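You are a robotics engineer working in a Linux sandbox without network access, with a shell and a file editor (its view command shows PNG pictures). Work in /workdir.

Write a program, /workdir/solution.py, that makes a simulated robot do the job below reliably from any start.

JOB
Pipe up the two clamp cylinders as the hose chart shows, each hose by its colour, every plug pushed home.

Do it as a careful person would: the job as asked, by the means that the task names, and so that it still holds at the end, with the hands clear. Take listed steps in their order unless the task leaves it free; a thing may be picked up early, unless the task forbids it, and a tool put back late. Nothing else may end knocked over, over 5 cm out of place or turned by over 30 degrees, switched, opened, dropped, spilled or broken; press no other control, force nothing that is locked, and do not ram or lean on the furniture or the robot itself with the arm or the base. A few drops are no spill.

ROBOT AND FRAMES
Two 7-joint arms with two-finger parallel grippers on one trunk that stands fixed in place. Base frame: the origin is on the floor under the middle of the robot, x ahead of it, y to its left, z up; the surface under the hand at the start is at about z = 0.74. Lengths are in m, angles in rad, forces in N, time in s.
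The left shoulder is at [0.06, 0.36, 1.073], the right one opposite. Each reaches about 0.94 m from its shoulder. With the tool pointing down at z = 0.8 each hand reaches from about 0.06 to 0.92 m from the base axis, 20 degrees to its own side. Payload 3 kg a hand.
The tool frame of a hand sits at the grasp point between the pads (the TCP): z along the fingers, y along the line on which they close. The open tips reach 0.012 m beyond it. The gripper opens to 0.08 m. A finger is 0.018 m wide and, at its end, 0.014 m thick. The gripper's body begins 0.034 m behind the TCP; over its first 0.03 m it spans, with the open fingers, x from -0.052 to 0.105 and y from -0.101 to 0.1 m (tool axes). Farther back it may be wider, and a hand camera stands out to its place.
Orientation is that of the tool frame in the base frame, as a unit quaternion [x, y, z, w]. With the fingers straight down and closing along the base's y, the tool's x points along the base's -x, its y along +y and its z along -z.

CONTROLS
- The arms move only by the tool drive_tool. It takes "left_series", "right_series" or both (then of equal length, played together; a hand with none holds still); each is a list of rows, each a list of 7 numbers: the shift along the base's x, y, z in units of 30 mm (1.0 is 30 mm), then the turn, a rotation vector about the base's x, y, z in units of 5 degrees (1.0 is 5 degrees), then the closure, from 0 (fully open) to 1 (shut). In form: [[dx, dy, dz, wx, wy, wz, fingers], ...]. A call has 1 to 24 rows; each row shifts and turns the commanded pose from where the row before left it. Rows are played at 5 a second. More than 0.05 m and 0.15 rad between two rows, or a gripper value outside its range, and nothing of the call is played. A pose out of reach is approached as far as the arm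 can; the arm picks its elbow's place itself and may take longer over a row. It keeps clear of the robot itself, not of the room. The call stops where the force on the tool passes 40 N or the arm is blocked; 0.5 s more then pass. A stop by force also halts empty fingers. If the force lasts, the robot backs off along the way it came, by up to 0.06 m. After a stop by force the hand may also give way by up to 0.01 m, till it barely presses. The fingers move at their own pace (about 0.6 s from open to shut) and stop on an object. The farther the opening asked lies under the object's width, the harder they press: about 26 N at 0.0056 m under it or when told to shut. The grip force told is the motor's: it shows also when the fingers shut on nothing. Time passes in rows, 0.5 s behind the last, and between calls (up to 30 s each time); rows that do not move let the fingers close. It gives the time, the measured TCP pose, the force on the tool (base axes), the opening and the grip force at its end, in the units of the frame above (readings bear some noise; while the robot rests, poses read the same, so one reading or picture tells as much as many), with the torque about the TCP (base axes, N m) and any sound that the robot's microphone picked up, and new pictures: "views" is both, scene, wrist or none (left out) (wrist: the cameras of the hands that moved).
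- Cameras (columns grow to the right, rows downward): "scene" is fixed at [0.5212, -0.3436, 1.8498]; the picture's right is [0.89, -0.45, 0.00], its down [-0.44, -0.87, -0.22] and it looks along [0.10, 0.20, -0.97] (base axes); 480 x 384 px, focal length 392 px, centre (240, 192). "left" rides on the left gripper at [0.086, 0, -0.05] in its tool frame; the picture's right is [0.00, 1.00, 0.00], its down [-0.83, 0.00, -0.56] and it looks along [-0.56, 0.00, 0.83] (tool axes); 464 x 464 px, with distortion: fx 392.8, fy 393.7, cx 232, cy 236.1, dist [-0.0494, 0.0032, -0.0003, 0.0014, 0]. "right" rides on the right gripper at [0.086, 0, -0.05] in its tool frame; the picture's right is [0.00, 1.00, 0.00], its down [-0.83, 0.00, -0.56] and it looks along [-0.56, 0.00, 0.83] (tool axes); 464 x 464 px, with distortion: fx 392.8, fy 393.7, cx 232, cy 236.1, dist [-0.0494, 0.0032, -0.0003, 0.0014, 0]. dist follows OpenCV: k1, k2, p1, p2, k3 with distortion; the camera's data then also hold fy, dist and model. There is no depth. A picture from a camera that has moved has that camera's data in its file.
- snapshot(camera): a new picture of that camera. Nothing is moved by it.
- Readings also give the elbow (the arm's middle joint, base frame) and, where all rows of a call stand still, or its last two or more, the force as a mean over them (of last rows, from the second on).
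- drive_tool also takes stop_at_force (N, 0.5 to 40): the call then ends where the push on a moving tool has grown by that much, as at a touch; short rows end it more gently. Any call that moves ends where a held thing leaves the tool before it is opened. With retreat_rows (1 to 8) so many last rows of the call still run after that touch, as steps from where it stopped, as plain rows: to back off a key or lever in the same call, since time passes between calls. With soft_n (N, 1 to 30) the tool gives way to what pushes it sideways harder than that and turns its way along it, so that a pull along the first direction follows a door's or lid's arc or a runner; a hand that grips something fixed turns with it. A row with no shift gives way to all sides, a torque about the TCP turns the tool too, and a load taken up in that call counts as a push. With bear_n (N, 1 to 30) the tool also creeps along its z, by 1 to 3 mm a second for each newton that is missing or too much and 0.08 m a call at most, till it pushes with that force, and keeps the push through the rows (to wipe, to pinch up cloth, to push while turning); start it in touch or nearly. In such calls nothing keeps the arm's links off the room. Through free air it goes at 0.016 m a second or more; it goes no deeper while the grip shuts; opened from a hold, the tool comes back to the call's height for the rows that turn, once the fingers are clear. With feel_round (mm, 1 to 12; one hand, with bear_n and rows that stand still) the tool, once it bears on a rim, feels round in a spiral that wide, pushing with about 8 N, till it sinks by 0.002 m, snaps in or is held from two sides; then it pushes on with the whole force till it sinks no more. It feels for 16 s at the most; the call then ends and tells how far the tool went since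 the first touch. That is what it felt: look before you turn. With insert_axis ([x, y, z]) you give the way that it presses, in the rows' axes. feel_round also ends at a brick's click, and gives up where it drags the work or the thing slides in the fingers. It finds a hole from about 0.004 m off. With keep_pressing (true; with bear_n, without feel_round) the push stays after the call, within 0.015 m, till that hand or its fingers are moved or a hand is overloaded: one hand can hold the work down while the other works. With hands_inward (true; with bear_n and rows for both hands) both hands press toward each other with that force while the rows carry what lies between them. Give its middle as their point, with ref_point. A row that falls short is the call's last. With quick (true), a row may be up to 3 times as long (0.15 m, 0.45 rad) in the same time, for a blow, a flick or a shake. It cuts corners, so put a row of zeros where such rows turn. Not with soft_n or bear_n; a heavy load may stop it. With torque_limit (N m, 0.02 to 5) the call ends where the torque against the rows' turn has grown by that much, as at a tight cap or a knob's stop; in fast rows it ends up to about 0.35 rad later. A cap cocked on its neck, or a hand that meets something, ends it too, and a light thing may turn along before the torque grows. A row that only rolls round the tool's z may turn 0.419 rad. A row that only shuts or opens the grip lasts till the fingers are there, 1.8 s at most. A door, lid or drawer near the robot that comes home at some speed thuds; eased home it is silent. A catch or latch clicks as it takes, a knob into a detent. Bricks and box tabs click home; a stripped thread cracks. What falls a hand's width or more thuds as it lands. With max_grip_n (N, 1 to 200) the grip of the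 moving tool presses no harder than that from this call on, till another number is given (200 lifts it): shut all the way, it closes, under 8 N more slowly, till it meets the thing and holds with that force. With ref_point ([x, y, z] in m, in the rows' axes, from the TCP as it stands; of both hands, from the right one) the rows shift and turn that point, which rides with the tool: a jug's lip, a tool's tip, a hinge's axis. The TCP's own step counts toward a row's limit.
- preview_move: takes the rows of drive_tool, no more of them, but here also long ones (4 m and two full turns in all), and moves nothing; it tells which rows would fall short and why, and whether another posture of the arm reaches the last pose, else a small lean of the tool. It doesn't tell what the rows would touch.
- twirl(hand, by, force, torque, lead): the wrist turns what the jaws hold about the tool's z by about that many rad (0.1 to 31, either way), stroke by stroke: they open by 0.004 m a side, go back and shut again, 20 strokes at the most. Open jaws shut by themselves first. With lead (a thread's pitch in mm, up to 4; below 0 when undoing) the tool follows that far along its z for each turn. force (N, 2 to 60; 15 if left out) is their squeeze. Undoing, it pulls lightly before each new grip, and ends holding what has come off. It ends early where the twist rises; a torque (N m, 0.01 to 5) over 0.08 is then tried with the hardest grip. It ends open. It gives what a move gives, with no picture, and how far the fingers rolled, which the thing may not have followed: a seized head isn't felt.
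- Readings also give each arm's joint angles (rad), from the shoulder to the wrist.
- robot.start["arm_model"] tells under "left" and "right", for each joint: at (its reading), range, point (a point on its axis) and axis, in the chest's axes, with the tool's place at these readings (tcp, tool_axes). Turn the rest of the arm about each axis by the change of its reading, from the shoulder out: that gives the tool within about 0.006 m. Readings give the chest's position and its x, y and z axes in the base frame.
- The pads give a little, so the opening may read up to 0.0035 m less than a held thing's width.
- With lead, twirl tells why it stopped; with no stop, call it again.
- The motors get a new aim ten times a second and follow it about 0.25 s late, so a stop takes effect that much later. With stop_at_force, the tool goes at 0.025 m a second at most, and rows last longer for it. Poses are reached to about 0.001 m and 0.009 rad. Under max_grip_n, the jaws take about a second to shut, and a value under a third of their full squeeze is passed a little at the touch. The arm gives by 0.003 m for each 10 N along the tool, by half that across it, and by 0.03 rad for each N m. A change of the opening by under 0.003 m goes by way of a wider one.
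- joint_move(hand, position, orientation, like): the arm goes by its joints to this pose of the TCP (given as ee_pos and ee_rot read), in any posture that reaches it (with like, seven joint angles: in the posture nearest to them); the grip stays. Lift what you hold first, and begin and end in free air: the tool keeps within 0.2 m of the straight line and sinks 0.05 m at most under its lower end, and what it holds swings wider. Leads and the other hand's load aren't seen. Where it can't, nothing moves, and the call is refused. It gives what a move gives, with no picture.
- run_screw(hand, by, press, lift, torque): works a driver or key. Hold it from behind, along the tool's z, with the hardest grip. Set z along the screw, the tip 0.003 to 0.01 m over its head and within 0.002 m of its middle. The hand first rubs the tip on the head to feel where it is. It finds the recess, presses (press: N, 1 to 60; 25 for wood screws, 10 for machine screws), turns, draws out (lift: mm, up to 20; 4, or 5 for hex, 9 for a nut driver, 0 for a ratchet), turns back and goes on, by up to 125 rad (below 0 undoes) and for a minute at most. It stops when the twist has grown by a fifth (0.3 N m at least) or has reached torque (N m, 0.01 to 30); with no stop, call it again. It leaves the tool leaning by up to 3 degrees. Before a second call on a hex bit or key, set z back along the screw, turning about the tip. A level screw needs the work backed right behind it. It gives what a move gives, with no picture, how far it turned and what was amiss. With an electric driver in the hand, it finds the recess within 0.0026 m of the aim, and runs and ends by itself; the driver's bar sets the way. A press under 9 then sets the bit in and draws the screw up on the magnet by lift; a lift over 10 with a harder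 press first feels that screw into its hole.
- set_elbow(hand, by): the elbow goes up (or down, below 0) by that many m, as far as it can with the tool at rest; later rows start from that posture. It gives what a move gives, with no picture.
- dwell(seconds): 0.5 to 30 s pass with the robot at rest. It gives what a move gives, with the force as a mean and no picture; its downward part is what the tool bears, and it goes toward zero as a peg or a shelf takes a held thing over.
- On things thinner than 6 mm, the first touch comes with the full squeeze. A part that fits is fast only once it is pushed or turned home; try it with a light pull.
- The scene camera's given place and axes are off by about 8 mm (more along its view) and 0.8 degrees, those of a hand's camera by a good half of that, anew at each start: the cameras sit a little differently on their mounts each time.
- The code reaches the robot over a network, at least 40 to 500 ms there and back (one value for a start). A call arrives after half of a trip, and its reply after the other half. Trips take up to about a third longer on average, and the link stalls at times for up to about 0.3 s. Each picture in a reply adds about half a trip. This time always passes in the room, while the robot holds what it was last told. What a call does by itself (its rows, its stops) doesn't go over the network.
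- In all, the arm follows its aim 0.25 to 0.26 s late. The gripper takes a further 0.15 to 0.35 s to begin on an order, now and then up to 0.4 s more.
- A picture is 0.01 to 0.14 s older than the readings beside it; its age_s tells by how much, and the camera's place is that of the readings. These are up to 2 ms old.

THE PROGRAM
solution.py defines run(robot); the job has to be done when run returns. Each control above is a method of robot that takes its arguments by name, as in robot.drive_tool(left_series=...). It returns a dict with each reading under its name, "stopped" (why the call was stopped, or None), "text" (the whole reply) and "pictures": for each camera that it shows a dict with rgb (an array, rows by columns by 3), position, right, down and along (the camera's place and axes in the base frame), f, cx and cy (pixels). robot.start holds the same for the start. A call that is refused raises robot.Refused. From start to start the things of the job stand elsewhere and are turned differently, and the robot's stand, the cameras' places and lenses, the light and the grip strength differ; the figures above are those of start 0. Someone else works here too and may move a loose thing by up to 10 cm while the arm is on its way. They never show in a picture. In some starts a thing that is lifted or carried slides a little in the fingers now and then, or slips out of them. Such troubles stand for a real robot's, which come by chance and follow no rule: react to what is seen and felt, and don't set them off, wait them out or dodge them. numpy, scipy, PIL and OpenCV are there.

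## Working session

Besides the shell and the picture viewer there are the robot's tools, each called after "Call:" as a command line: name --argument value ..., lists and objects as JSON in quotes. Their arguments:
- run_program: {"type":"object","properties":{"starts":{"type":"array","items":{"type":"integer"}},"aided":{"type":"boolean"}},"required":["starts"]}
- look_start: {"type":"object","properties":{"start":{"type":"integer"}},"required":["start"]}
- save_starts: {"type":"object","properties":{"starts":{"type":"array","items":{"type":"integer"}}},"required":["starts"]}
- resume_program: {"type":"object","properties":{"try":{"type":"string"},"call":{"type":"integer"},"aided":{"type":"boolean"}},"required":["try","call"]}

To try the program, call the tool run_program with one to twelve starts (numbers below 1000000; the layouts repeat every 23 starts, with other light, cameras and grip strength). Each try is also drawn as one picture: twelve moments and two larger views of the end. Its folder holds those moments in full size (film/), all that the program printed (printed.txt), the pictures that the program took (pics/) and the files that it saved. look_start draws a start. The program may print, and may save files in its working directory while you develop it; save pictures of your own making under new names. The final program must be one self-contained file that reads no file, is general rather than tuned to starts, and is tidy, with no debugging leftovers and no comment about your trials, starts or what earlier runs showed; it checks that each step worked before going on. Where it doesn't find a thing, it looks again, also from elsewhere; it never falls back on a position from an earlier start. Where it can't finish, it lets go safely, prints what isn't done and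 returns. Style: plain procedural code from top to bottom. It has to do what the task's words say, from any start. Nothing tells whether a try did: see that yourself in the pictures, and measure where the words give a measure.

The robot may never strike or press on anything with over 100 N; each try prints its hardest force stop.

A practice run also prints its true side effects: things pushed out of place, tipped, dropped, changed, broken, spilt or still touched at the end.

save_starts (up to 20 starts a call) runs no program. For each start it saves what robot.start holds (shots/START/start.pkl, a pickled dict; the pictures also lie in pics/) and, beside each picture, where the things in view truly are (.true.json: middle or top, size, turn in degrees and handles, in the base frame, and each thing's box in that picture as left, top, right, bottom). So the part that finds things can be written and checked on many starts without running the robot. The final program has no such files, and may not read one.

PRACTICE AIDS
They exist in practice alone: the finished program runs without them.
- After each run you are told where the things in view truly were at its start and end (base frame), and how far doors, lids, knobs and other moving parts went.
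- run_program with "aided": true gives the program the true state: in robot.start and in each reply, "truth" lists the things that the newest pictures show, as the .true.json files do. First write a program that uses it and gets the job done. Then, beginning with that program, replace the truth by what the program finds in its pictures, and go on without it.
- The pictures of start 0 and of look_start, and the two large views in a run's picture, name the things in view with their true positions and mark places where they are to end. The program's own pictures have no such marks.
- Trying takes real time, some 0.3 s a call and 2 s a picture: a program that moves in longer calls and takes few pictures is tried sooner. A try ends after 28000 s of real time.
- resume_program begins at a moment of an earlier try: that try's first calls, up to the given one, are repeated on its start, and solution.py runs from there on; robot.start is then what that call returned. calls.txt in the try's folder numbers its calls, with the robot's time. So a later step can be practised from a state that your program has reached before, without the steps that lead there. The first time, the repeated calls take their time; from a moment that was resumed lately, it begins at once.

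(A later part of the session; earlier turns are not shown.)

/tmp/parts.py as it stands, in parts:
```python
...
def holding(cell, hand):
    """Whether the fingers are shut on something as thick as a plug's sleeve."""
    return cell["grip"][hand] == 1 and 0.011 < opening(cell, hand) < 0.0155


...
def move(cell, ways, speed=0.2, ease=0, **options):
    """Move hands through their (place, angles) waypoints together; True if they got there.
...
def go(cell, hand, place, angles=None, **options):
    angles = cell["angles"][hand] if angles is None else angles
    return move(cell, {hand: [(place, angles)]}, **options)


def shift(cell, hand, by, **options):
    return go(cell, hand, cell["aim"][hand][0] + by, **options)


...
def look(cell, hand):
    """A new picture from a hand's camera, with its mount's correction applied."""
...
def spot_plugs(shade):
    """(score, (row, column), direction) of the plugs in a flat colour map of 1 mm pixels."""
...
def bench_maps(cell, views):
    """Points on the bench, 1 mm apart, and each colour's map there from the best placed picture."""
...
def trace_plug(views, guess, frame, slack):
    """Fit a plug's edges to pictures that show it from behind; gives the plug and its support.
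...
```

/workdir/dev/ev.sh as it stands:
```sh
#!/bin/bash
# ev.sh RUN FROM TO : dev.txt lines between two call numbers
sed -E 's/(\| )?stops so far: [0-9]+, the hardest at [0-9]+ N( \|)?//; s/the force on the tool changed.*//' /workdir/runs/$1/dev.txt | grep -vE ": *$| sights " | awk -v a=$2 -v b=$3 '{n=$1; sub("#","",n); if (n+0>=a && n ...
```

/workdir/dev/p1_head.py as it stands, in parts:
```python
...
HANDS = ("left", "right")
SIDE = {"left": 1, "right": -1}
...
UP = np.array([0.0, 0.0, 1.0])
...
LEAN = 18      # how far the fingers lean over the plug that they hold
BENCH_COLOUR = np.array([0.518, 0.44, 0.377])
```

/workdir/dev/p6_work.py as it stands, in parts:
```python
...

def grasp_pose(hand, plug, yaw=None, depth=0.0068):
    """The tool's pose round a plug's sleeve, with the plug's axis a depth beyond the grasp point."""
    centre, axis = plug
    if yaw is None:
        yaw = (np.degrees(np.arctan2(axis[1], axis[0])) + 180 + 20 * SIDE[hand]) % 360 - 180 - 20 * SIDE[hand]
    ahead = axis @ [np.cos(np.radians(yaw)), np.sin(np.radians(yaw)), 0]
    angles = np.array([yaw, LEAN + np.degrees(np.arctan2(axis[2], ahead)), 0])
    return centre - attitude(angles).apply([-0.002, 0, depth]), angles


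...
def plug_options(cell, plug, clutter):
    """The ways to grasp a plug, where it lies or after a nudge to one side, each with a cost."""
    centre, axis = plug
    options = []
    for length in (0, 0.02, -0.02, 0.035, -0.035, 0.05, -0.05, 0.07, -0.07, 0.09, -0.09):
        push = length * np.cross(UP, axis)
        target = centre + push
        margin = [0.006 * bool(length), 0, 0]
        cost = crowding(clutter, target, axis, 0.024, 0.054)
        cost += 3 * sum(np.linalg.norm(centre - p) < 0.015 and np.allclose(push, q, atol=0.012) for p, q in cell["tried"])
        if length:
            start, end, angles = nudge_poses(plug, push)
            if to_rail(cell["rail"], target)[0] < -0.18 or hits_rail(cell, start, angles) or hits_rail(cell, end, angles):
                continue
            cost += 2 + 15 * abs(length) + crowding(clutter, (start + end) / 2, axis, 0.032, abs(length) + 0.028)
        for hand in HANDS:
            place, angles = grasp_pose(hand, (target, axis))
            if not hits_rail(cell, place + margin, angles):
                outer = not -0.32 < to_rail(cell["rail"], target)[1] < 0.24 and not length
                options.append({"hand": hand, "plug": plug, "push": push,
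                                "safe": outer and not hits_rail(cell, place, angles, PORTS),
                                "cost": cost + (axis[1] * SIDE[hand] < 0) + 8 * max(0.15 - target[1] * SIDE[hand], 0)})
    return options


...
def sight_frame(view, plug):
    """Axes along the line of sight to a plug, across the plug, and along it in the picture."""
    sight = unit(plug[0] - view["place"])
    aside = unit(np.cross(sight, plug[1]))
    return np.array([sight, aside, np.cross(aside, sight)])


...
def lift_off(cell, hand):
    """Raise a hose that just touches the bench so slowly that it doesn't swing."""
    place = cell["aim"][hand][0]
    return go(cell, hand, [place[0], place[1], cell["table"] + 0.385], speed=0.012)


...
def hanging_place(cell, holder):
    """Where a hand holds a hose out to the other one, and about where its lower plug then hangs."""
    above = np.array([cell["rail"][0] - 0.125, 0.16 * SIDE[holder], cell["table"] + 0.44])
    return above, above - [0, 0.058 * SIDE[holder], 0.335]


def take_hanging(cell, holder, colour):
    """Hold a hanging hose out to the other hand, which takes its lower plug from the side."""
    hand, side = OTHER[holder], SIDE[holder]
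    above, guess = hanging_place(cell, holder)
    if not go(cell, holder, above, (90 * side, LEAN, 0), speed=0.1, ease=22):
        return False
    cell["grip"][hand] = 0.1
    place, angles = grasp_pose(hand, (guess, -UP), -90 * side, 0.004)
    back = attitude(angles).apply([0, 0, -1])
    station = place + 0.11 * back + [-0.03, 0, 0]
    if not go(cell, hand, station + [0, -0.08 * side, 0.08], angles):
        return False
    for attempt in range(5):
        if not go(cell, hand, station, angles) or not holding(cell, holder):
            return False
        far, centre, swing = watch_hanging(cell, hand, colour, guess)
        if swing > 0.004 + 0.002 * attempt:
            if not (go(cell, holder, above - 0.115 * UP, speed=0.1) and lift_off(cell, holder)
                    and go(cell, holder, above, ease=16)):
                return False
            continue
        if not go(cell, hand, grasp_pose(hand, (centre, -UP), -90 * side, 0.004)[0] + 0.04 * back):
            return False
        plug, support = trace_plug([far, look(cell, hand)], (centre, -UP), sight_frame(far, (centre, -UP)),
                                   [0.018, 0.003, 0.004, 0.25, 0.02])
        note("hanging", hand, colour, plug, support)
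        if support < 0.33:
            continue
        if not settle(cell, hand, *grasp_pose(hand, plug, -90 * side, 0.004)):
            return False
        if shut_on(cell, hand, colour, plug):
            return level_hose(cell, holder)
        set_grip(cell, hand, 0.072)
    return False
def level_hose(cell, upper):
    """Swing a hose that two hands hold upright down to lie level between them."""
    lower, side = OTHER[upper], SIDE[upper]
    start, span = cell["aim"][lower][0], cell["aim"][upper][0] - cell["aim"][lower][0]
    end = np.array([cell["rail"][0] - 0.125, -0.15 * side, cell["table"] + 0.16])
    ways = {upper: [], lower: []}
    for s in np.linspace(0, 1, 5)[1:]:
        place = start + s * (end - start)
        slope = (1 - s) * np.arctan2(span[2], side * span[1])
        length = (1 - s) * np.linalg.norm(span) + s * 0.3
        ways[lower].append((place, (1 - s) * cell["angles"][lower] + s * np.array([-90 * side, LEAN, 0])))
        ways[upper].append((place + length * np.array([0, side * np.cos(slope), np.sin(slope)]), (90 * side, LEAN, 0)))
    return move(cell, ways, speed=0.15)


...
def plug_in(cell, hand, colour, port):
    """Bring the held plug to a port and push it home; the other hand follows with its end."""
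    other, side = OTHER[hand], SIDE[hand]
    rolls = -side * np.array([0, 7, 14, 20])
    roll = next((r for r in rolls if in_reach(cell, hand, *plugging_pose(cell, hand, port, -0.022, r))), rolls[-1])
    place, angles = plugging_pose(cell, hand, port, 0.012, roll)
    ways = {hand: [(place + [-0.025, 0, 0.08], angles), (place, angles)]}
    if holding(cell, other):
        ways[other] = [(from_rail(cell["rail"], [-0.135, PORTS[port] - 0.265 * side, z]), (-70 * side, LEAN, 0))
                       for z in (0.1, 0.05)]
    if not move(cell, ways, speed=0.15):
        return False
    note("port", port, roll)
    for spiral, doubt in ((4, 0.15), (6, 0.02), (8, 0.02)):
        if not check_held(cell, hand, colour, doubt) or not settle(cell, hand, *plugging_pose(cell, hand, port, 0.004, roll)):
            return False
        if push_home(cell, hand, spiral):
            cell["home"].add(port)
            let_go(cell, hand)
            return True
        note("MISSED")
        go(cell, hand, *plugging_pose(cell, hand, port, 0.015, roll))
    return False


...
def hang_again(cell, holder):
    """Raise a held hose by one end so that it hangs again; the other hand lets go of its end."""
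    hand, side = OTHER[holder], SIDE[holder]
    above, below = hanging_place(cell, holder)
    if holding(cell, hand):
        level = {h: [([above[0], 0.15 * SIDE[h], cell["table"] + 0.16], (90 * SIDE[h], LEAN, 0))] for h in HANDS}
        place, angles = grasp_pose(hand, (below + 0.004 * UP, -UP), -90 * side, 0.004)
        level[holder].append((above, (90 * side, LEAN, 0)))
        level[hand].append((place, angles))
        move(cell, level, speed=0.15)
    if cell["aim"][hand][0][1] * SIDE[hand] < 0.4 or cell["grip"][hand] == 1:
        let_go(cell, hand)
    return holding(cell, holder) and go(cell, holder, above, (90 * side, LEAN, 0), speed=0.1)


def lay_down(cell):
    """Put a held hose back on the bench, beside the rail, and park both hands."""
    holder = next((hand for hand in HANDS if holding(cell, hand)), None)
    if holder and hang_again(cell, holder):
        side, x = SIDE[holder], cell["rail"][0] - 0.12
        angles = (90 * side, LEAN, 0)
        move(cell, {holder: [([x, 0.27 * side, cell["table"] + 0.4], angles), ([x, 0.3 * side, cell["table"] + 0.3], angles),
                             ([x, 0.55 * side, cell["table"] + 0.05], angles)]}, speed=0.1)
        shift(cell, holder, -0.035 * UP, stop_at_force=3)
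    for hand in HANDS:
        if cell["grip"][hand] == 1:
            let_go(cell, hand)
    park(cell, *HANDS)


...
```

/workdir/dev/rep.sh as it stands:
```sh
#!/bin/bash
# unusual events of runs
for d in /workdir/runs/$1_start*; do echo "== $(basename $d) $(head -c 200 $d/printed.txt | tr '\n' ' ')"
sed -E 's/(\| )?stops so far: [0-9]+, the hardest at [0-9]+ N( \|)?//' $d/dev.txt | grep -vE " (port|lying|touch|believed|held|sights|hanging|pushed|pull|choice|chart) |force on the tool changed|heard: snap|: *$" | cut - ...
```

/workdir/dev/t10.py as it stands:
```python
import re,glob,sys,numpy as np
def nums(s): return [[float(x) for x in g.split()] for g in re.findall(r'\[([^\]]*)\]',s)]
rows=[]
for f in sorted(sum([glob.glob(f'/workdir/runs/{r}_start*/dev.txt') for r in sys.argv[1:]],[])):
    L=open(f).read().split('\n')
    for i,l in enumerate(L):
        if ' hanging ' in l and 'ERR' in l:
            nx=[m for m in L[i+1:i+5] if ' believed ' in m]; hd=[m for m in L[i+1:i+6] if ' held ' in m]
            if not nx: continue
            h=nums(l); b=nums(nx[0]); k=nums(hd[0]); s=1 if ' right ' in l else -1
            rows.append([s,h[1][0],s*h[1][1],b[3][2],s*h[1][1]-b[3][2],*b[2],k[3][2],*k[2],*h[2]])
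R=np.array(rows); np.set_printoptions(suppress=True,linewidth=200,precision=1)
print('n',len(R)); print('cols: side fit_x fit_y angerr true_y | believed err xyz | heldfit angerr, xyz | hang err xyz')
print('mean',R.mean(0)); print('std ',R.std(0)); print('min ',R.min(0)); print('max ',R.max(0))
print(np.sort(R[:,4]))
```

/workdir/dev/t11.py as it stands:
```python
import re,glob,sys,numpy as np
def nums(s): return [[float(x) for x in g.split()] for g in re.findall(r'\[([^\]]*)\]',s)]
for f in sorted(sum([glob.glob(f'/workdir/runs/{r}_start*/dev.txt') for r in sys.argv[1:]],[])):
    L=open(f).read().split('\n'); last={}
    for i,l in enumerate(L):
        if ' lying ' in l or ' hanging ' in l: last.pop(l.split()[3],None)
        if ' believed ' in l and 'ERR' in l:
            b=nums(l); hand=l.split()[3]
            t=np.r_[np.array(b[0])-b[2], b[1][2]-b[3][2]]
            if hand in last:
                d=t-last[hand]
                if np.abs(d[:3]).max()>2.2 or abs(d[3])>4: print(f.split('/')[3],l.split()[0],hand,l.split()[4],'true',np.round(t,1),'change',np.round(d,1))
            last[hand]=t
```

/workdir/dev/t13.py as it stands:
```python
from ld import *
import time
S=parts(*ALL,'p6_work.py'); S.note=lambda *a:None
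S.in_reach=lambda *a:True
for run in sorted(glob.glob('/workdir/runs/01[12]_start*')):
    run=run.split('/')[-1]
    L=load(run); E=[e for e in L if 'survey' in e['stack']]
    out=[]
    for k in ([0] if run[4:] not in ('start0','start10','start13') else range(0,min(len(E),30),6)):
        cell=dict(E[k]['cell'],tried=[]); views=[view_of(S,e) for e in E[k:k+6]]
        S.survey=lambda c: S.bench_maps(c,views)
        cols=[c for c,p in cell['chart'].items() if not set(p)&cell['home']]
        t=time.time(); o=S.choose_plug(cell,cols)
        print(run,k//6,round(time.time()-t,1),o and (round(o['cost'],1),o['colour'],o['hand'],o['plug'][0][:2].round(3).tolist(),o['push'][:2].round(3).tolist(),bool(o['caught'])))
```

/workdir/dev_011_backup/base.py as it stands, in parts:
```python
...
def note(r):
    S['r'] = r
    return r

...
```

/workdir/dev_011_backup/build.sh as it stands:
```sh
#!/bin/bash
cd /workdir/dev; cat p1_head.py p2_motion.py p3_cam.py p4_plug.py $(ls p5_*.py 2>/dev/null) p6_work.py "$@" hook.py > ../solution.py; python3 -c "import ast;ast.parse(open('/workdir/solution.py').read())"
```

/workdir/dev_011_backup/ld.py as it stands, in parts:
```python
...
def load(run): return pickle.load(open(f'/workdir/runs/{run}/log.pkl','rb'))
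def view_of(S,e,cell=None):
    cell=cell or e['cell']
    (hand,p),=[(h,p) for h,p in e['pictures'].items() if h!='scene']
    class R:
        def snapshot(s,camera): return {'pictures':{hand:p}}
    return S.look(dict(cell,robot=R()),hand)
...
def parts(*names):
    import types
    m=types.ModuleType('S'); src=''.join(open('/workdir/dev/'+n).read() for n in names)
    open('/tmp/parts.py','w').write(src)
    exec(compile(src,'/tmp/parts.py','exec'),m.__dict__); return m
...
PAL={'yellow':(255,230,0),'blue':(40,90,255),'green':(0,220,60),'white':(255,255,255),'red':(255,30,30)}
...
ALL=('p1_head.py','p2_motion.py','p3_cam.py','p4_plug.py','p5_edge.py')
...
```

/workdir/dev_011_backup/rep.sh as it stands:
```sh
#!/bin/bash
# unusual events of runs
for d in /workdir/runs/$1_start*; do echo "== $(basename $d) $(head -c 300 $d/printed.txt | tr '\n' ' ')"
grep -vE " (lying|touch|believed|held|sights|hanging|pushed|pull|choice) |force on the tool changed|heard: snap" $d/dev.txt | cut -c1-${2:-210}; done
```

```bash
cd /workdir/dev; ./rep.sh 013 150 16; ./ev.sh 013_start0 50 110 200
```

```text
== 013_start0 home 8 ['3', 'HEEL A'] real s 1079 pics 144 
   #5 t=7.7 drive_tool: left hand out of reach, approached as far as the arm can: row 6 (row 6: the arm is stretched; short by 0.006 m and 0.0 rad)
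   #82 t=124.3 drive_tool: left hand out of reach, approached as far as the arm can: row 13 (row 13: the arm would meet the other arm; short by 0.016 
#82 t=124.3 RETRY left
   #83 t=125.1 drive_tool: left hand out of reach, approached as far as the arm can: row 1 (row 1: the arm would meet the other arm; short by 0.016 m 
   #84 t=126.3 drive_tool: heard: thud
   #111 t=172.3 drive_tool: left hand out of reach, approached as far as the arm can: row 15 (row 15: the arm would meet the other arm; short by 0.017
#111 t=172.3 RETRY left
   #112 t=173.2 drive_tool: left hand out of reach, approached as far as the arm can: row 1 (row 1: the arm would meet the other arm; short by 0.024 m
   #113 t=174.3 drive_tool: heard: thud
#115 t=179.7 unwind right [0.939, -0.171, -1.162, 2.279, -0.19, 0.946, -0.105]
   #141 t=223.8 drive_tool: left hand out of reach, approached as far as the arm can: row 16 (row 16: the arm would meet the other arm; short by 0.018
#141 t=223.8 RETRY left
   #142 t=225.3 drive_tool: left hand out of reach, approached as far as the arm can: row 1 (row 1: the arm would meet the other arm; short by 0.016 m
   #143 t=226.5 drive_tool: heard: thud
   #171 t=273.3 drive_tool: left hand out of reach, approached as far as the arm can: row 12 (row 12: the arm would meet the other arm; short by 0.018
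#171 t=273.3 RETRY left
== 013_start10 home 8 ['4', 'HEEL B'] real s 1571 pics 185 
   #89 t=154.3 drive_tool: left hand out of reach, approached as far as the arm can: row 16 (row 16: the arm would meet the other arm; short by 0.009 
#89 t=154.3 RETRY left
   #90 t=155.2 drive_tool: left hand out of reach, approached as far as the arm can: row 1 (row 1: the arm would meet the other arm; short by 0.008 m 
   #91 t=156.6 drive_tool: heard: thud
#93 t=162.0 unwind right [0.611, -0.098, -0.841, 2.288, -0.084, 0.922, -0.176]
   #120 t=210.1 drive_tool: left hand out of reach, approached as far as the arm can: row 16 (row 16: the arm would meet the other arm; short by 0.017
#120 t=210.1 RETRY left
   #121 t=210.9 drive_tool: left hand out of reach, approached as far as the arm can: row 1 (row 1: the arm would meet the other arm; short by 0.013 m
   #122 t=212.2 drive_tool: heard: thud
#124 t=217.5 unwind right [0.705, -0.108, -0.934, 2.286, -0.11, 0.923, -0.168]
   #151 t=264.4 drive_tool: left hand out of reach, approached as far as the arm can: row 16 (row 16: the arm would meet the other arm; short by 0.021
#151 t=264.4 RETRY left
   #152 t=265.3 drive_tool: left hand out of reach, approached as far as the arm can: row 1 (row 1: the arm would meet the other arm; short by 0.018 m
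   #153 t=266.6 drive_tool: heard: thud
#155 t=272.0 unwind right [0.656, -0.103, -0.883, 2.283, -0.098, 0.925, -0.168]
   #180 t=318.7 drive_tool: left hand out of reach, approached as far as the arm can: row 16 (row 16: the arm would meet the other arm; short by 0.017
== 013_start13 home 10 [] real s 851 pics 110 
   #5 t=9.7 drive_tool: left hand out of reach, approached as far as the arm can: row 6 (row 6: the arm is stretched; short by 0.011 m and 0.017 rad)
   #82 t=143.0 drive_tool: left hand out of reach, approached as far as the arm can: row 13 (row 13: the arm would meet the other arm; short by 0.005 
   #150 t=262.9 drive_tool: left hand out of reach, approached as far as the arm can: row 16 (row 16: the arm would meet the other arm; short by 0.006
#256 t=444.1 NUDGE yellow [0.6965, -0.4332, 0.7474] [-0.0498, -0.0043, 0.0]
== 013_start8 home 10 [] real s 2065 pics 216 
   #81 t=150.5 drive_tool: left hand out of reach, approached as far as the arm can: row 16 (row 16: the arm would meet the other arm; short by 0.016 
#81 t=150.5 RETRY left
   #82 t=151.6 drive_tool: left hand out of reach, approached as far as the arm can: row 1 (row 1: the arm would meet the other arm; short by 0.017 m 
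   #83 t=153.3 drive_tool: heard: thud
   #111 t=207.6 drive_tool: left hand out of reach, approached as far as the arm can: row 12 (row 12: the arm would meet the other arm; short by 0.017
#111 t=207.6 RETRY left
   #112 t=208.6 drive_tool: left hand out of reach, approached as far as the arm can: row 1 (row 1: the arm would meet the other arm; short by 0.021 m
   #113 t=210.0 drive_tool: heard: thud
#115 t=216.0 unwind right [0.799, -0.127, -1.023, 2.274, -0.134, 0.944, -0.141]
   #142 t=267.6 drive_tool: left hand out of reach, approached as far as the arm can: row 13 (row 13: the arm would meet the other arm; short by 0.018
#142 t=267.6 RETRY left
   #143 t=268.6 drive_tool: left hand out of reach, approached as far as the arm can: row 1 (row 1: the arm would meet the other arm; short by 0.018 m
   #144 t=270.0 drive_tool: heard: thud
   #172 t=324.5 drive_tool: left hand out of reach, approached as far as the arm can: row 12 (row 12: the arm would meet the other arm; short by 0.023
#172 t=324.5 RETRY left
   #173 t=325.5 drive_tool: left hand out of reach, approached as far as the arm can: row 1 (row 1: the arm would meet the other arm; short by 0.021 m
#53 t=72.8 choice {'hand': 'left', 'plug': ([0.6135, 0.3807, 0.7473], [0.0858, 0.9963, 0.0]), 'push': [-0.0, 0.0, 0.0], 'safe': True, 'cost': 0.384, 'colour': 'green', 'caught': False, 'far_end': [0.5
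#57 t=82.8 lying left green q=0.50 c=[613.6 381.5 746.3] a=[ 4. 86. -1.]  ERR [-0.1  0.5 -0.7] ang [-0.  0. -1.]
#62 t=89.1 touch [0.001, -0.002, 0.0013]
#64 t=90.3 believed left green q=0.41 c=[-3.6  0.   8.6] a=[-72.  -0.  18.]  ERR [0.4 0.  0.5] ang [1. 0. 2.]
#64 t=90.3 held left green q=0.42 c=[-5.3  0.2 10. ] a=[-73.   0.  17.]  ERR [-1.3  0.2  1.9] ang [0. 1. 0.]
#76 t=115.0 hanging right green q=0.50 c=[641.9 107.2 843.7] a=[  2.  -1. -88.]  ERR [ 0.8  1.  -2.3] ang [3. 1. 0.]
#81 t=119.7 believed right green q=0.41 c=[-1.7  0.   4.9] a=[-72.   0.  18.]  ERR [-1.8  0.2  1.8] ang [0. 0. 0.]
#81 t=119.7 held right green q=0.42 c=[-1.1  0.8  3.3] a=[-70.  -0.  20.]  ERR [-1.2  1.   0.2] ang [ 1. -0.  2.]
   #82 t=124.3 drive_tool: left hand out of reach, approached as far as the arm can: row 13 (row 13: the arm would meet the other arm; short by 0.016 m and 0.0 rad)
#82 t=124.3 RETRY left
   #83 t=125.1 drive_tool: left hand out of reach, approached as far as the arm can: row 1 (row 1: the arm would meet the other arm; short by 0.016 m and 0.0 rad)
   #84 t=126.3 drive_tool: heard: thud
#106 t=162.9 hanging right green q=0.46 c=[641.8 107.4 843.9] a=[  2.  -0. -88.]  ERR [-0.2  0.1 -1.1] ang [ 3.  3. -0.]
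#110 t=167.3 believed right green q=0.41 c=[-2.  -0.   4.2] a=[-72.  -0.  18.]  ERR [-1.  -0.4  0.7] ang [-0.  0. -0.]
#110 t=167.3 held right green q=0.41 c=[-1.9  0.9  3.6] a=[-70.  -0.  20.]  ERR [-0.8  0.5  0.1] ang [0. 0. 1.]
```

```bash
cd /workdir/dev && ./ev.sh 013_start0 171 260 150 | grep -vE "believed|held|pull|out of reach" | head -24; echo; ./ev.sh 013_start10 180 620 130 | grep -E "choice|FAILED|NUDGE|MISSED|SLID" | sed -E "s/'push.*cost/cost/" | cut -c1-170; grep -c MISSED ../runs/013*/dev.txt; grep -h " touch " ../runs/013_start*/dev.txt | cut -d' ' -f4-| tr '\n' ' '
```

```text
#171 t=273.3 RETRY left
   #173 t=275.6 drive_tool: heard: thud
#175 t=280.8 unwind right [0.819, -0.162, -1.042, 2.302, -0.176, 0.929, -0.112]
#178 t=287.3 FAILED green
   #185 t=304.2 drive_tool: heard: thud, thud
#198 t=319.3 choice {'hand': 'left', 'plug': ([0.8876, 0.2451, 0.7473], [0.9656, 0.2601, 0.0]), 'push': [-0.0, 0.0, 0.0], 'safe': True, 'cost': 0.444,
#202 t=329.4 lying left blue q=0.56 c=[883. 244. 747.] a=[74. 16. -2.]  ERR [-0.2  0.2 -0.2] ang [-1.  2. -0.]
#207 t=336.1 touch [-0.0001, 0.0, 0.0004]
#222 t=364.2 hanging right blue q=0.53 c=[639.1 104.5 843.6] a=[ -1.   0. -89.]  ERR [ 1.3  0.3 -1.4] ang [-3.  3. -0.]
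#230 t=379.5 port TOE B 0
   #235 t=387.1 drive_tool: the left tool went since the first touch: [0.0066, -0.0001, 0.0007] | heard: snap | stopped in row 10 (left hand): it sank
#235 t=387.1 pushed 5 [-0.0185, 0.148, 0.0002]
#244 t=402.1 port 1 0
   #249 t=410.0 drive_tool: the right tool went since the first touch: [0.0066, -0.0002, 0.0001] | heard: snap | stopped in row 10 (right hand): it sa
#249 t=410.0 pushed 5 [-0.0152, 0.0703, 0.0003]

#187 t=333.5 FAILED white
#207 t=368.4 choice {'hand': 'left', 'plug': ([0.6513, 0.5574, 0.7473], [-0.0015, 1.0, 0.0]), 'push': [-0.0, -0.0, 0.0], 'safe': T
#331 t=602.0 FAILED white
#351 t=638.0 choice {'hand': 'right', 'plug': ([0.6858, -0.4246, 0.7473], [-0.0856, -0.9963, 0.0]), 'push': [0.0, -0.0, 0.0], 'saf
#416 t=750.6 choice {'hand': 'left', 'plug': ([0.7644, 0.4765, 0.7473], [0.1721, 0.9851, 0.0]), 'push': [-0.0, 0.0, 0.0], 'safe': 
#484 t=865.8 choice {'hand': 'left', 'plug': ([0.6923, 0.5594, 0.7473], [0.2573, 0.9663, 0.0]), 'push': [-0.0, 0.0, 0.0], 'safe': 
#551 t=982.2 choice {'hand': 'left', 'plug': ([0.6494, 0.4954, 0.7473], [0.3406, 0.9402, 0.0]), 'push': [-0.0, 0.0, 0.0], 'safe': 
../runs/013_start0/dev.txt:0
../runs/013_start10/dev.txt:0
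../runs/013_start13/dev.txt:0
../runs/013_start8/dev.txt:2
[0.001, -0.002, 0.0013] [-0.0001, 0.0, 0.0004] [-0.0004, -0.0001, 0.0012] [-0.0003, -0.0025, 0.0001] [-0.0005, -0.0013, 0.0019] [0.0004, 0.0006, 0.0013] [-0.0006, -0.001, 0.0016] [0.0003, 0.0008, 0.0012] [-0.0013, 0.0004, 0.0014] [-0.0004, 0.0001, 0.0014] [0.0011, -0.0001, 0.0015] [-0.0012, 0.0014, 0.0015] [-0.0012, -0.0007, 0.0012] [-0.001, -0.0011, 0.0013] [0.0001, -0.0011, 0.0013] [-0.0019, -0.0015, -0.0002] [-0.0007, -0.0013, 0.001] [-0.0011, 0.0001, 0.0013] [-0.0012, -0.0006, 0.0009] [0.0, 0.0005, 0.0008] [0.0008, 0.0014, 0.0009] [0.0001, -0.0, 0.0011] [-0.0001, 0.001, 0.0002] [-0.0004, -0.001, 0.001] [0.0004, -0.001, 0.0003] [0.0003, 0.0001, 0.0005] 
```

```bash
cd /workdir/dev && ls ../runs/013_start0/film/; sed -n '171,187p' ../runs/013_start0/calls.txt | tr '\n' ';'; cat > t14.py <<'EOF'
from ld import *
S=parts(*ALL,'p6_work.py'); S.note=lambda *a:None
ims=[]
for a in sys.argv[1:]:
    run,k=a.split(':'); k=int(k)
    L=load(run); E=[e for e in L if 'survey' in e['stack']]; k=k%(len(E)//6); E=E[6*k:6*k+6]
    cell=E[-1]['cell']; views=[view_of(S,e) for e in E]
    pts,maps=S.bench_maps(cell,views)
    print(a,E[0]['n'],{c:[(round(float(s),2),pts[a][:2].round(3).tolist()) for s,a,d in S.spot_plugs(maps[c]) if s>0.55] for c in maps if not set(cell['chart'][c])&cell['home']})
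    im=np.clip(sum(maps[c][...,None]*np.array(PAL[c]) for c in maps),0,255).astype(np.uint8)[::-1,::-1]
    ims.append(cv2.resize(im[60:],None,fx=0.7,fy=0.7,interpolation=cv2.INTER_AREA))
cv2.imwrite('/workdir/v/a.png',np.vstack(ims)[...,::-1])
EOF
python3 t14.py 013_start10:1 013_start10:2 013_start10:-1
```

```text
00_0s.png
01_28s.png
02_68s.png
03_97s.png
04_146s.png
05_187s.png
06_266s.png
07_332s.png
08_458s.png
09_570s.png
10_748s.png
11_804s.png
171 273.3 s drive_tool;172 274.1 s drive_tool;173 275.6 s drive_tool;174 277.0 s drive_tool;175 280.8 s drive_tool;176 282.8 s joint_move;177 284.1 s drive_tool;178 287.3 s drive_tool;179 288.1 s drive_tool;180 293.5 s drive_tool;181 295.3 s drive_tool;182 297.2 s drive_tool;183 298.8 s drive_tool;184 299.8 s drive_tool;185 304.2 s drive_tool;186 305.6 s drive_tool;187 306.6 s drive_tool;013_start10:1 198 {'yellow': [(0.95, [0.686, -0.425]), (0.93, [0.721, -0.066])], 'blue': [(0.97, [0.643, 0.138]), (0.97, [0.656, 0.501]), (0.66, [0.923, -0.224])], 'green': [(0.95, [0.693, 0.559]), (0.87, [0.606, 0.207])], 'white': [(0.92, [0.629, 0.207]), (0.9, [0.651, 0.557])], 'red': [(0.94, [0.727, 0.118]), (0.9, [0.764, 0.478])]}
013_start10:2 342 {'yellow': [(0.95, [0.686, -0.425]), (0.92, [0.721, -0.067])], 'blue': [(0.95, [0.656, 0.5]), (0.95, [0.643, 0.136]), (0.71, [0.922, -0.224])], 'green': [(0.94, [0.605, 0.207]), (0.93, [0.693, 0.56])], 'white': [(0.93, [0.629, 0.188]), (0.61, [0.566, 0.534])], 'red': [(0.94, [0.727, 0.118]), (0.89, [0.764, 0.478])]}
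013_start10:-1 609 {'white': [(0.57, [0.508, 0.672])]}
```

View /workdir/v/a.png

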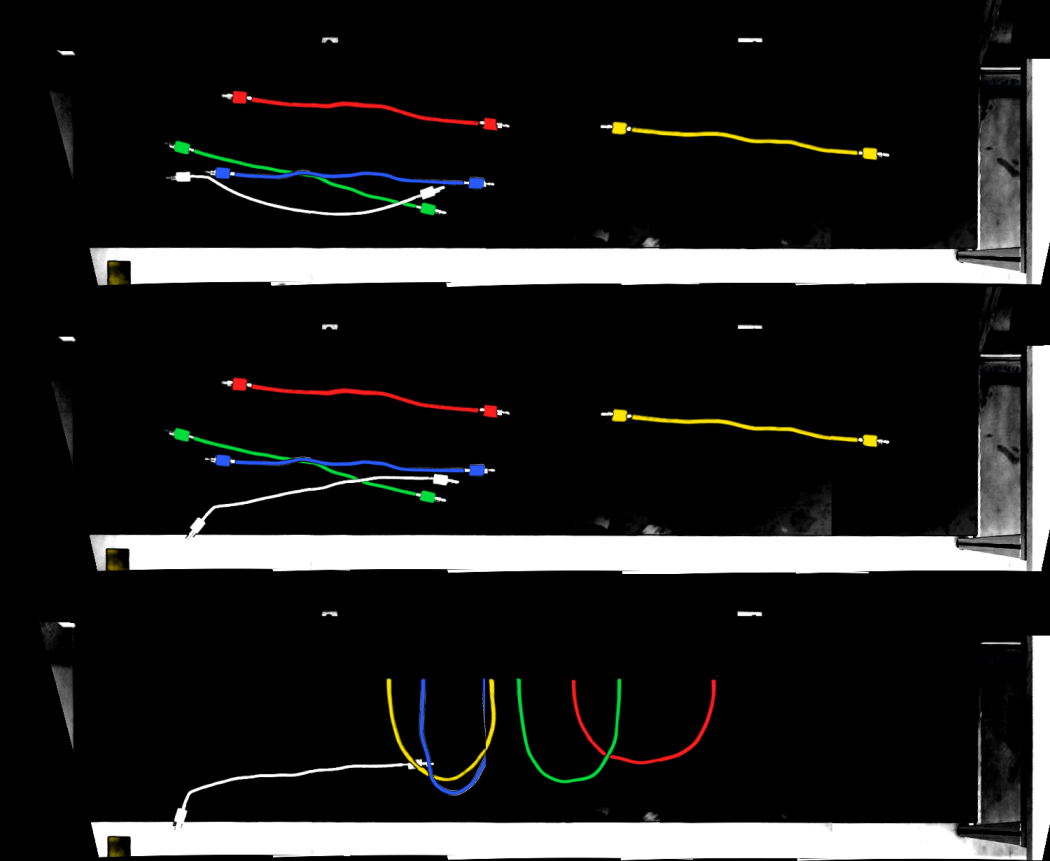

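```bash
cd /workdir/dev
python3 - <<'EOF'
s=open('p1_head.py').read()
s=s.replace('BENCH_COLOUR =','CARRY = 6      # and how far while both hands hold a hose, to keep the wrists apart\nBENCH_COLOUR =')
open('p1_head.py','w').write(s)
s=open('p6_work.py').read()
s=s.replace('depth=0.0068','depth=0.0078')
s=s.replace('''s * np.array([-90 * side, LEAN, 0])))''','''s * np.array([-90 * side, CARRY, 0])))''')
s=s.replace('''np.sin(slope)]), (90 * side, LEAN, 0)))''','''np.sin(slope)]), (90 * side, CARRY, 0)))''')
s=s.replace('''(-70 * side, LEAN, 0))''','''(-70 * side, CARRY, 0))''')
s=s.replace('''(90 * SIDE[h], LEAN, 0))] for h in HANDS}''','''(90 * SIDE[h], CARRY, 0))] for h in HANDS}''')
s=s.replace('''        plug, support = trace_plug([far, look(cell, hand)], (centre, -UP), sight_frame(far, (centre, -UP)),
                                   [0.018, 0.003, 0.004, 0.25, 0.02])
''','''        views, frame = [far, look(cell, hand)], sight_frame(far, (centre, -UP))
        plumb, bent = (trace_plug(views, (centre, -UP), frame, [0.018, 0.003, 0.004, *lean])
                       for lean in ((0.25, 0.02), (0.5, 0.8)))
        plug, support = bent if bent[1] > plumb[1] + 0.05 else plumb
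        note("bent", bent[1] - plumb[1])
''')
s=s.replace('''            if not (go(cell, holder, above - 0.115 * UP, speed=0.1) and lift_off(cell, holder)
                    and go(cell, holder, above, ease=16)):
                return False
''','''            note("SWING", swing)
            if not (steady(cell, holder) and go(cell, holder, above, ease=16)):
                return False
''')
s=s.replace('''def take_hanging(''','''def steady(cell, holder):
    """Stop a hanging hose from swinging: let its end touch the bench, and lift it off again."""
    above, _ = hanging_place(cell, holder)
    return go(cell, holder, above - 0.115 * UP, (90 * SIDE[holder], LEAN, 0), speed=0.1) and lift_off(cell, holder)


def take_hanging(''')
s=s.replace('''    return holding(cell, holder) and go(cell, holder, above, (90 * side, LEAN, 0), speed=0.1)
''','''    return holding(cell, holder) and go(cell, holder, above, (90 * side, LEAN, 0), speed=0.1) and steady(cell, holder)
''')
a=s.index('        side, x = SIDE[holder], cell["rail"][0] - 0.12'); b=s.index('    for hand in HANDS:\n        if cell["grip"][hand] == 1:')
s=s[:a]+'''        side, (x, _, z) = SIDE[holder], cell["rail"][:3]
        way = [([x - 0.085, 0.3 * side, z + 0.35], (90 * side, LEAN, 0)), ([x - 0.075, 0.34 * side, z + 0.26], (90 * side, LEAN, 0)),
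               ([x - 0.04, 0.5 * side, z + 0.14], (80 * side, LEAN, 0)), ([x, 0.6 * side, z], (75 * side, LEAN, 0))]
        if move(cell, {holder: way}, speed=0.08):
            shift(cell, holder, -0.028 * UP, speed=0.015, stop_at_force=3)
'''+s[b:]
open('p6_work.py','w').write(s)
EOF
sed -i 's/(port|lying|touch|/(bent|port|lying|touch|/' rep.sh; ./ev.sh 013_start8 1 800 140 | grep -B7 -A3 MISSED | grep -v pull; ./build.sh
```

```text
#489 t=968.4 pushed 13 [-0.0183, 0.1487, 0.0082]
#495 t=974.4 MISSED
#497 t=975.6 believed left blue q=0.37 c=[-2.2  0.   3.2] a=[-72.   0.  18.]  ERR [-4.7 -0.  -0.8] ang [ -5.  -1. -12.]
#497 t=975.6 held left blue q=0.41 c=[ 1.1 -0.1  2.7] a=[-67.   2.  23.]  ERR [-1.4 -0.1 -1.3] ang [-3.  1. -7.]
#497 t=975.6 SLID
--
#501 t=986.1 pushed 13 [-0.019, 0.148, 0.0041]
#507 t=992.2 MISSED
#509 t=993.2 believed left blue q=0.50 c=[ 1.1 -0.1  2.7] a=[-67.   2.  23.]  ERR [-0.6 -0.1 -0.6] ang [-3.  1. -6.]
#509 t=993.2 held left blue q=0.50 c=[ 0.3 -0.3  1.9] a=[-70.   1.  20.]  ERR [-1.3 -0.3 -1.4] ang [-4.  1. -9.]
   #513 t=1004.2 drive_tool: the left tool went since the first touch: [0.0086, 0.0013, 0.004] | heard: snap | stopped in row 10 (left hand)
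```

Call:
run_program --starts '[23,1010,2033,3021,4002,5005]' --aided true

```text
start 23: the program ran to its end; ended at 677 s after 390 calls; force stops 0; side effects: none; picture: runs/014_start23/film.png
truly, at the start (base frame, m): blue hose middle [0.74, 0.148, 0.749]; blue plug middle [0.888, 0.245, 0.747], turned -76.0 degrees; blue plug middle [0.653, -0.008, 0.747], turned 165.0 degrees; yellow hose middle [0.693, -0.386, 0.743]; yellow plug middle [0.726, -0.204, 0.747], turned -11.0 degrees; yellow plug middle [0.652, -0.567, 0.747], turned 169.0 degrees; green hose middle [0.607, 0.201, 0.743]; green plug middle [0.614, 0.386, 0.747], turned -4.0 degrees; green plug middle [0.59, 0.017, 0.747], turned 176.0 degrees; white hose middle [0.649, -0.181, 0.743]; white plug middle [0.626, 0.003, 0.747], turned 7.0 degrees; white plug middle [0.669, -0.365, 0.747], turned -173.0 degrees; red hose middle [0.684, 0.19, 0.743]; red plug middle [0.655, 0.373, 0.747], turned 4.0 degrees; red plug middle [0.706, 0.007, 0.747], turned -173.0 degrees
truly, at the end (base frame, m): blue hose middle [0.658, 0.032, 0.762]; blue plug middle [0.752, 0.068, 0.785], turned -90.0 degrees; blue plug middle [0.752, -0.01, 0.786], turned -88.0 degrees; yellow hose middle [0.661, 0.03, 0.765]; yellow plug middle [0.752, 0.112, 0.785], turned -90.0 degrees; yellow plug middle [0.752, -0.045, 0.785], turned -90.0 degrees; green hose middle [0.66, -0.146, 0.76]; green plug middle [0.752, -0.08, 0.785], turned -90.0 degrees; green plug middle [0.752, -0.208, 0.785], turned -90.0 degrees; white hose middle [0.661, -0.184, 0.763]; white plug middle [0.752, -0.115, 0.786], turned -91.0 degrees; white plug middle [0.752, -0.252, 0.785], turned -90.0 degrees; red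 hose middle [0.668, -0.253, 0.767]; red plug middle [0.752, -0.15, 0.785], turned -90.0 degrees; red plug middle [0.752, -0.355, 0.785], turned -90.0 degrees
home 10 []
real s 817 pics 110

start 1010: the program ran to its end; ended at 615 s after 377 calls; force stops 0; side effects: none; picture: runs/014_start1010/film.png
truly, at the start (base frame, m): blue hose middle [0.669, 0.223, 0.744]; blue plug middle [0.661, 0.408, 0.747], turned 1.0 degrees; blue plug middle [0.669, 0.037, 0.747], turned -177.0 degrees; yellow hose middle [0.619, -0.239, 0.743]; yellow plug middle [0.586, -0.057, 0.747], turned 9.0 degrees; yellow plug middle [0.644, -0.423, 0.747], turned -171.0 degrees; green hose middle [0.61, 0.236, 0.743]; green plug middle [0.599, 0.421, 0.747], turned 2.0 degrees; green plug middle [0.611, 0.051, 0.747], turned -178.0 degrees; white hose middle [0.701, -0.283, 0.743]; white plug middle [0.705, -0.098, 0.747], turned -2.0 degrees; white plug middle [0.693, -0.468, 0.747], turned 178.0 degrees; red hose middle [0.681, 0.163, 0.743]; red plug middle [0.723, 0.343, 0.747], turned -14.0 degrees; red plug middle [0.632, -0.016, 0.747], turned 165.0 degrees
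truly, at the end (base frame, m): blue hose middle [0.657, 0.082, 0.763]; blue plug middle [0.752, 0.118, 0.785], turned -90.0 degrees; blue plug middle [0.752, 0.04, 0.786], turned -90.0 degrees; yellow hose middle [0.66, 0.082, 0.767]; yellow plug middle [0.751, 0.162, 0.785], turned -90.0 degrees; yellow plug middle [0.752, 0.005, 0.785], turned -90.0 degrees; green hose middle [0.66, -0.093, 0.761]; green plug middle [0.752, -0.03, 0.785], turned -90.0 degrees; green plug middle [0.752, -0.158, 0.785], turned -91.0 degrees; white hose middle [0.661, -0.135, 0.763]; white plug middle [0.752, -0.065, 0.786], turned -90.0 degrees; white plug middle [0.752, -0.202, 0.785], turned -91.0 degrees; red hose middle [0.668, -0.2, 0.769]; red plug middle [0.752, -0.1, 0.785], turned -90.0 degrees; red plug middle [0.752, -0.305, 0.786], turned -90.0 degrees
home 10 []
real s 740 pics 104

start 2033: the program ran to its end; ended at 679 s after 389 calls; force stops 0; side effects: none; picture: runs/014_start2033/film.png
truly, at the start (base frame, m): blue hose middle [0.706, 0.226, 0.745]; blue plug middle [0.787, 0.384, 0.747], turned -22.0 degrees; blue plug middle [0.562, 0.132, 0.748], turned 102.0 degrees; yellow hose middle [0.719, -0.263, 0.743]; yellow plug middle [0.716, -0.078, 0.747], turned 0.0 degrees; green hose middle [0.649, 0.276, 0.743]; green plug middle [0.703, 0.453, 0.747], turned -19.0 degrees; green plug middle [0.585, 0.102, 0.747], turned 162.0 degrees; white hose middle [0.656, -0.193, 0.743]; white plug middle [0.605, -0.015, 0.747], turned 15.0 degrees; white plug middle [0.703, -0.372, 0.747], turned -165.0 degrees; red hose middle [0.7, 0.136, 0.746]; red plug middle [0.827, 0.245, 0.757], turned -76.0 degrees; red plug middle [0.664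, -0.034, 0.747], turned -176.0 degrees
truly, at the end (base frame, m): blue hose middle [0.656, 0.079, 0.764]; blue plug middle [0.752, 0.118, 0.785], turned -90.0 degrees; blue plug middle [0.752, 0.04, 0.785], turned -90.0 degrees; yellow hose middle [0.662, 0.086, 0.761]; yellow plug middle [0.752, 0.162, 0.785], turned -90.0 degrees; yellow plug middle [0.752, 0.005, 0.784], turned -90.0 degrees; green hose middle [0.66, -0.092, 0.761]; green plug middle [0.752, -0.03, 0.785], turned -89.0 degrees; green plug middle [0.752, -0.158, 0.784], turned -90.0 degrees; white hose middle [0.661, -0.134, 0.762]; white plug middle [0.752, -0.065, 0.786], turned -90.0 degrees; white plug middle [0.752, -0.202, 0.786], turned -89.0 degrees; red hose middle [0.668, -0.199, 0.771]; red plug middle [0.752, -0.1, 0.785], turned -88.0 degrees; red plug middle [0.752, -0.305, 0.786], turned -88.0 degrees
home 10 []
real s 827 pics 108

start 3021: the program ran to its end; ended at 678 s after 379 calls; force stops 0; side effects: none; picture: runs/014_start3021/film.png
truly, at the start (base frame, m): blue hose middle [0.732, 0.274, 0.744]; blue plug middle [0.772, 0.454, 0.747], turned -12.0 degrees; blue plug middle [0.678, 0.098, 0.747], turned 170.0 degrees; yellow hose middle [0.707, -0.275, 0.745]; yellow plug middle [0.738, -0.094, 0.747], turned -21.0 degrees; yellow plug middle [0.702, -0.46, 0.747], turned -178.0 degrees; green hose middle [0.612, 0.173, 0.743]; green plug middle [0.583, 0.356, 0.747], turned 7.0 degrees; green plug middle [0.63, -0.011, 0.747], turned -173.0 degrees; white hose middle [0.723, -0.311, 0.743]; white plug middle [0.682, -0.132, 0.747], turned 0.0 degrees; white plug middle [0.795, -0.481, 0.747], turned -154.0 degrees; red hose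 middle [0.719, 0.216, 0.743]; red plug middle [0.733, 0.4, 0.747], turned -10.0 degrees; red plug middle [0.705, 0.032, 0.747], turned 176.0 degrees
truly, at the end (base frame, m): blue hose middle [0.657, 0.082, 0.761]; blue plug middle [0.752, 0.118, 0.785], turned -90.0 degrees; blue plug middle [0.752, 0.04, 0.785], turned -90.0 degrees; yellow hose middle [0.66, 0.083, 0.768]; yellow plug middle [0.752, 0.162, 0.786], turned -88.0 degrees; yellow plug middle [0.752, 0.005, 0.785], turned -91.0 degrees; green hose middle [0.66, -0.093, 0.76]; green plug middle [0.752, -0.03, 0.785], turned -90.0 degrees; green plug middle [0.752, -0.158, 0.785], turned -90.0 degrees; white hose middle [0.661, -0.136, 0.762]; white plug middle [0.752, -0.065, 0.785], turned -90.0 degrees; white plug middle [0.752, -0.202, 0.785], turned -91.0 degrees; red hose middle [0.668, -0.202, 0.766]; red plug middle [0.752, -0.1, 0.785], turned -89.0 degrees; red plug middle [0.752, -0.305, 0.785], turned -90.0 degrees
home 10 []
real s 797 pics 104

start 4002: the program ran to its end; ended at 676 s after 398 calls; force stops 0; side effects: none; picture: runs/014_start4002/film.png
truly, at the start (base frame, m): blue hose middle [0.74, 0.148, 0.749]; blue plug middle [0.888, 0.245, 0.747], turned -76.0 degrees; blue plug middle [0.653, -0.008, 0.747], turned 165.0 degrees; yellow hose middle [0.693, -0.386, 0.743]; yellow plug middle [0.726, -0.204, 0.747], turned -11.0 degrees; yellow plug middle [0.652, -0.567, 0.747], turned 169.0 degrees; green hose middle [0.607, 0.201, 0.743]; green plug middle [0.614, 0.386, 0.747], turned -4.0 degrees; green plug middle [0.59, 0.017, 0.747], turned 176.0 degrees; white hose middle [0.649, -0.181, 0.743]; white plug middle [0.626, 0.003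, 0.747], turned 7.0 degrees; white plug middle [0.669, -0.365, 0.747], turned -173.0 degrees; red hose middle [0.684, 0.19, 0.743]; red plug middle [0.655, 0.373, 0.747], turned 4.0 degrees; red plug middle [0.706, 0.007, 0.747], turned -173.0 degrees
truly, at the end (base frame, m): blue hose middle [0.658, 0.032, 0.763]; blue plug middle [0.752, 0.068, 0.785], turned -90.0 degrees; blue plug middle [0.752, -0.01, 0.786], turned -87.0 degrees; yellow hose middle [0.661, 0.03, 0.766]; yellow plug middle [0.752, 0.112, 0.786], turned -89.0 degrees; yellow plug middle [0.752, -0.045, 0.785], turned -90.0 degrees; green hose middle [0.66, -0.143, 0.76]; green plug middle [0.752, -0.08, 0.785], turned -90.0 degrees; green plug middle [0.752, -0.208, 0.785], turned -90.0 degrees; white hose middle [0.661, -0.185, 0.763]; white plug middle [0.752, -0.115, 0.785], turned -90.0 degrees; white plug middle [0.752, -0.252, 0.786], turned -89.0 degrees; red hose middle [0.668, -0.253, 0.768]; red plug middle [0.752, -0.15, 0.785], turned -90.0 degrees; red plug middle [0.752, -0.355, 0.786], turned -90.0 degrees
home 10 []
real s 791 pics 110

start 5005: the program ran to its end; ended at 634 s after 381 calls; force stops 0; side effects: none; picture: runs/014_start5005/film.png
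truly, at the start (base frame, m): blue hose middle [0.67, 0.223, 0.743]; blue plug middle [0.662, 0.408, 0.747], turned 1.0 degrees; blue plug middle [0.667, 0.038, 0.747], turned -179.0 degrees; yellow hose middle [0.591, -0.251, 0.743]; yellow plug middle [0.595, -0.066, 0.747], turned -2.0 degrees; yellow plug middle [0.579, -0.436, 0.747], turned 177.0 degrees; green hose middle [0.607, 0.186, 0.743]; green plug middle [0.581, 0.369, 0.747], turned 6.0 degrees; green plug middle [0.623, 0.001, 0.747], turned -174.0 degrees; white hose middle [0.727, -0.318, 0.743]; white plug middle [0.668, -0.143, 0.747], turned 18.0 degrees; white plug middle [0.783, -0.495, 0.747], turned -162.0 degrees; red hose middle [0.71, 0.233, 0.743]; red plug middle [0.707, 0.418, 0.747], turned 0.0 degrees; red plug middle [0.705, 0.048, 0.747], turned 180.0 degrees
truly, at the end (base frame, m): blue hose middle [0.656, 0.078, 0.761]; blue plug middle [0.752, 0.118, 0.785], turned -90.0 degrees; blue plug middle [0.752, 0.04, 0.785], turned -91.0 degrees; yellow hose middle [0.661, 0.083, 0.766]; yellow plug middle [0.752, 0.162, 0.785], turned -89.0 degrees; yellow plug middle [0.752, 0.005, 0.785], turned -90.0 degrees; green hose middle [0.66, -0.094, 0.759]; green plug middle [0.752, -0.03, 0.785], turned -90.0 degrees; green plug middle [0.752, -0.158, 0.785], turned -90.0 degrees; white hose middle [0.66, -0.135, 0.764]; white plug middle [0.752, -0.065, 0.785], turned -90.0 degrees; white plug middle [0.752, -0.202, 0.785], turned -90.0 degrees; red hose middle [0.669, -0.201, 0.765]; red plug middle [0.752, -0.1, 0.785], turned -90.0 degrees; red plug middle [0.752, -0.305, 0.786], turned -90.0 degrees
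home 10 []
real s 774 pics 104
```

```bash
cd /workdir/dev; rm -rf /workdir/dev_011_backup; mkdir -p /workdir/backup/014 && cp p*.py hook.py /workdir/backup/014/; ./rep.sh 014 170 8; python3 t10.py 014 | head -6; python3 t11.py 014 | awk '{print}' | head -12;  grep -h " bent " ../runs/014*/dev.txt | awk '{print $4}' | sort -n | tail -3; grep -h "went since" ../runs/014*/dev.txt | sed -E 's/.*touch: \[(.*)\].*/\1/' | python3 -c "
import sys,numpy as np
v=np.array([eval(l) for l in sys.stdin])*1000; print(len(v),v.mean(0),v.min(0),v.max(0))"
```

```text
== 014_start1010 home 10 [] real s 740 pics 104 
== 014_start2033 home 10 [] real s 827 pics 108 
#108 t=186.9 unwind left [0.904, -0.147, -1.124, 2.281, -0.166, 0.935, -0.119]
#279 t=485.1 SWING inf
== 014_start23 home 10 [] real s 817 pics 110 
   #5 t=8.0 drive_tool: left hand out of reach, approached as far as the arm can: row 6 (row 6: the arm is stretched; short by 0.006 m and 0.0 rad)
#249 t=427.9 NUDGE white [0.6671, -0.3623, 0.7475] [-0.0197, -0.0035, 0.0]
== 014_start3021 home 10 [] real s 797 pics 104 
== 014_start4002 home 10 [] real s 791 pics 110 
   #5 t=8.0 drive_tool: left hand out of reach, approached as far as the arm can: row 6 (row 6: the arm is stretched; short by 0.009 m and 0.017 rad)
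#152 t=254.1 SLID
#256 t=425.1 NUDGE white [0.6684, -0.3645, 0.7474] [-0.0197, -0.0035, 0.0]
== 014_start5005 home 10 [] real s 774 pics 104 
n 30
cols: side fit_x fit_y angerr true_y | believed err xyz | heldfit angerr, xyz | hang err xyz
mean [ 0.3  1.5  0.8  2.6 -1.8 -1.3  0.   0.8  4.2 -2.  -0.2  1.  -0.2  0.1 -1.6]
std  [1.  1.  1.7 2.  0.9 1.2 0.3 1.6 2.3 1.4 0.5 1.2 0.5 1.2 1.7]
min  [-1.  -1.  -1.   0.  -4.  -4.9 -0.5 -3.8  1.  -4.5 -1.3 -0.8 -1.1 -2.3 -6.3]
max  [ 1.   3.   5.   7.  -1.   0.8  0.6  5.4 12.   1.   0.8  4.3  1.   3.6  2.9]
014_start1010 #164 right blue true [-1.3  0.2  2.9 21. ] change [-0.1  0.6 -0.6  5. ]
014_start2033 #85 right white true [ 3.  -0.4 -1.6 21. ] change [-0.1 -0.6 -0.5  5. ]
014_start23 #85 right green true [-2.1 -0.1  4.8 16. ] change [ 0.5 -0.2 -0.8  5. ]
014_start23 #214 left yellow true [-1.2 -0.1  4.1 18. ] change [-0.6 -0.5 -0.3  5. ]
014_start23 #312 left white true [-0.7 -0.2  3.1 21. ] change [-0.3  0.  -0.4  6. ]
014_start23 #366 right red true [-1.1 -0.2  3.8 17. ] change [ 0.1  0.1 -0.3  6. ]
014_start3021 #164 right blue true [-1.2 -0.1  3.1 17. ] change [ 0.2  0.  -1.2  5. ]
014_start4002 #220 left yellow true [ 2.  -0.5  2.7 21. ] change [ 0.9 -1.  -0.1  6. ]
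014_start4002 #373 right red true [-0.5 -0.1  2.7 21. ] change [ 0.4 -0.2 -0.5  6. ]
014_start5005 #84 right green true [-4.2  0.2  7.3 18. ] change [-1.5  0.5  1.7  6. ]
014_start5005 #219 right red true [-0.9  0.5  2.2 21. ] change [-0.5  0.8  0.   5. ]
0.06679999828338623
0.0714000016450882
0.07169999927282333
60 [6.51  0.025 0.33 ] [ 5.6 -0.2 -0.2] [9.  0.3 3.4]
```

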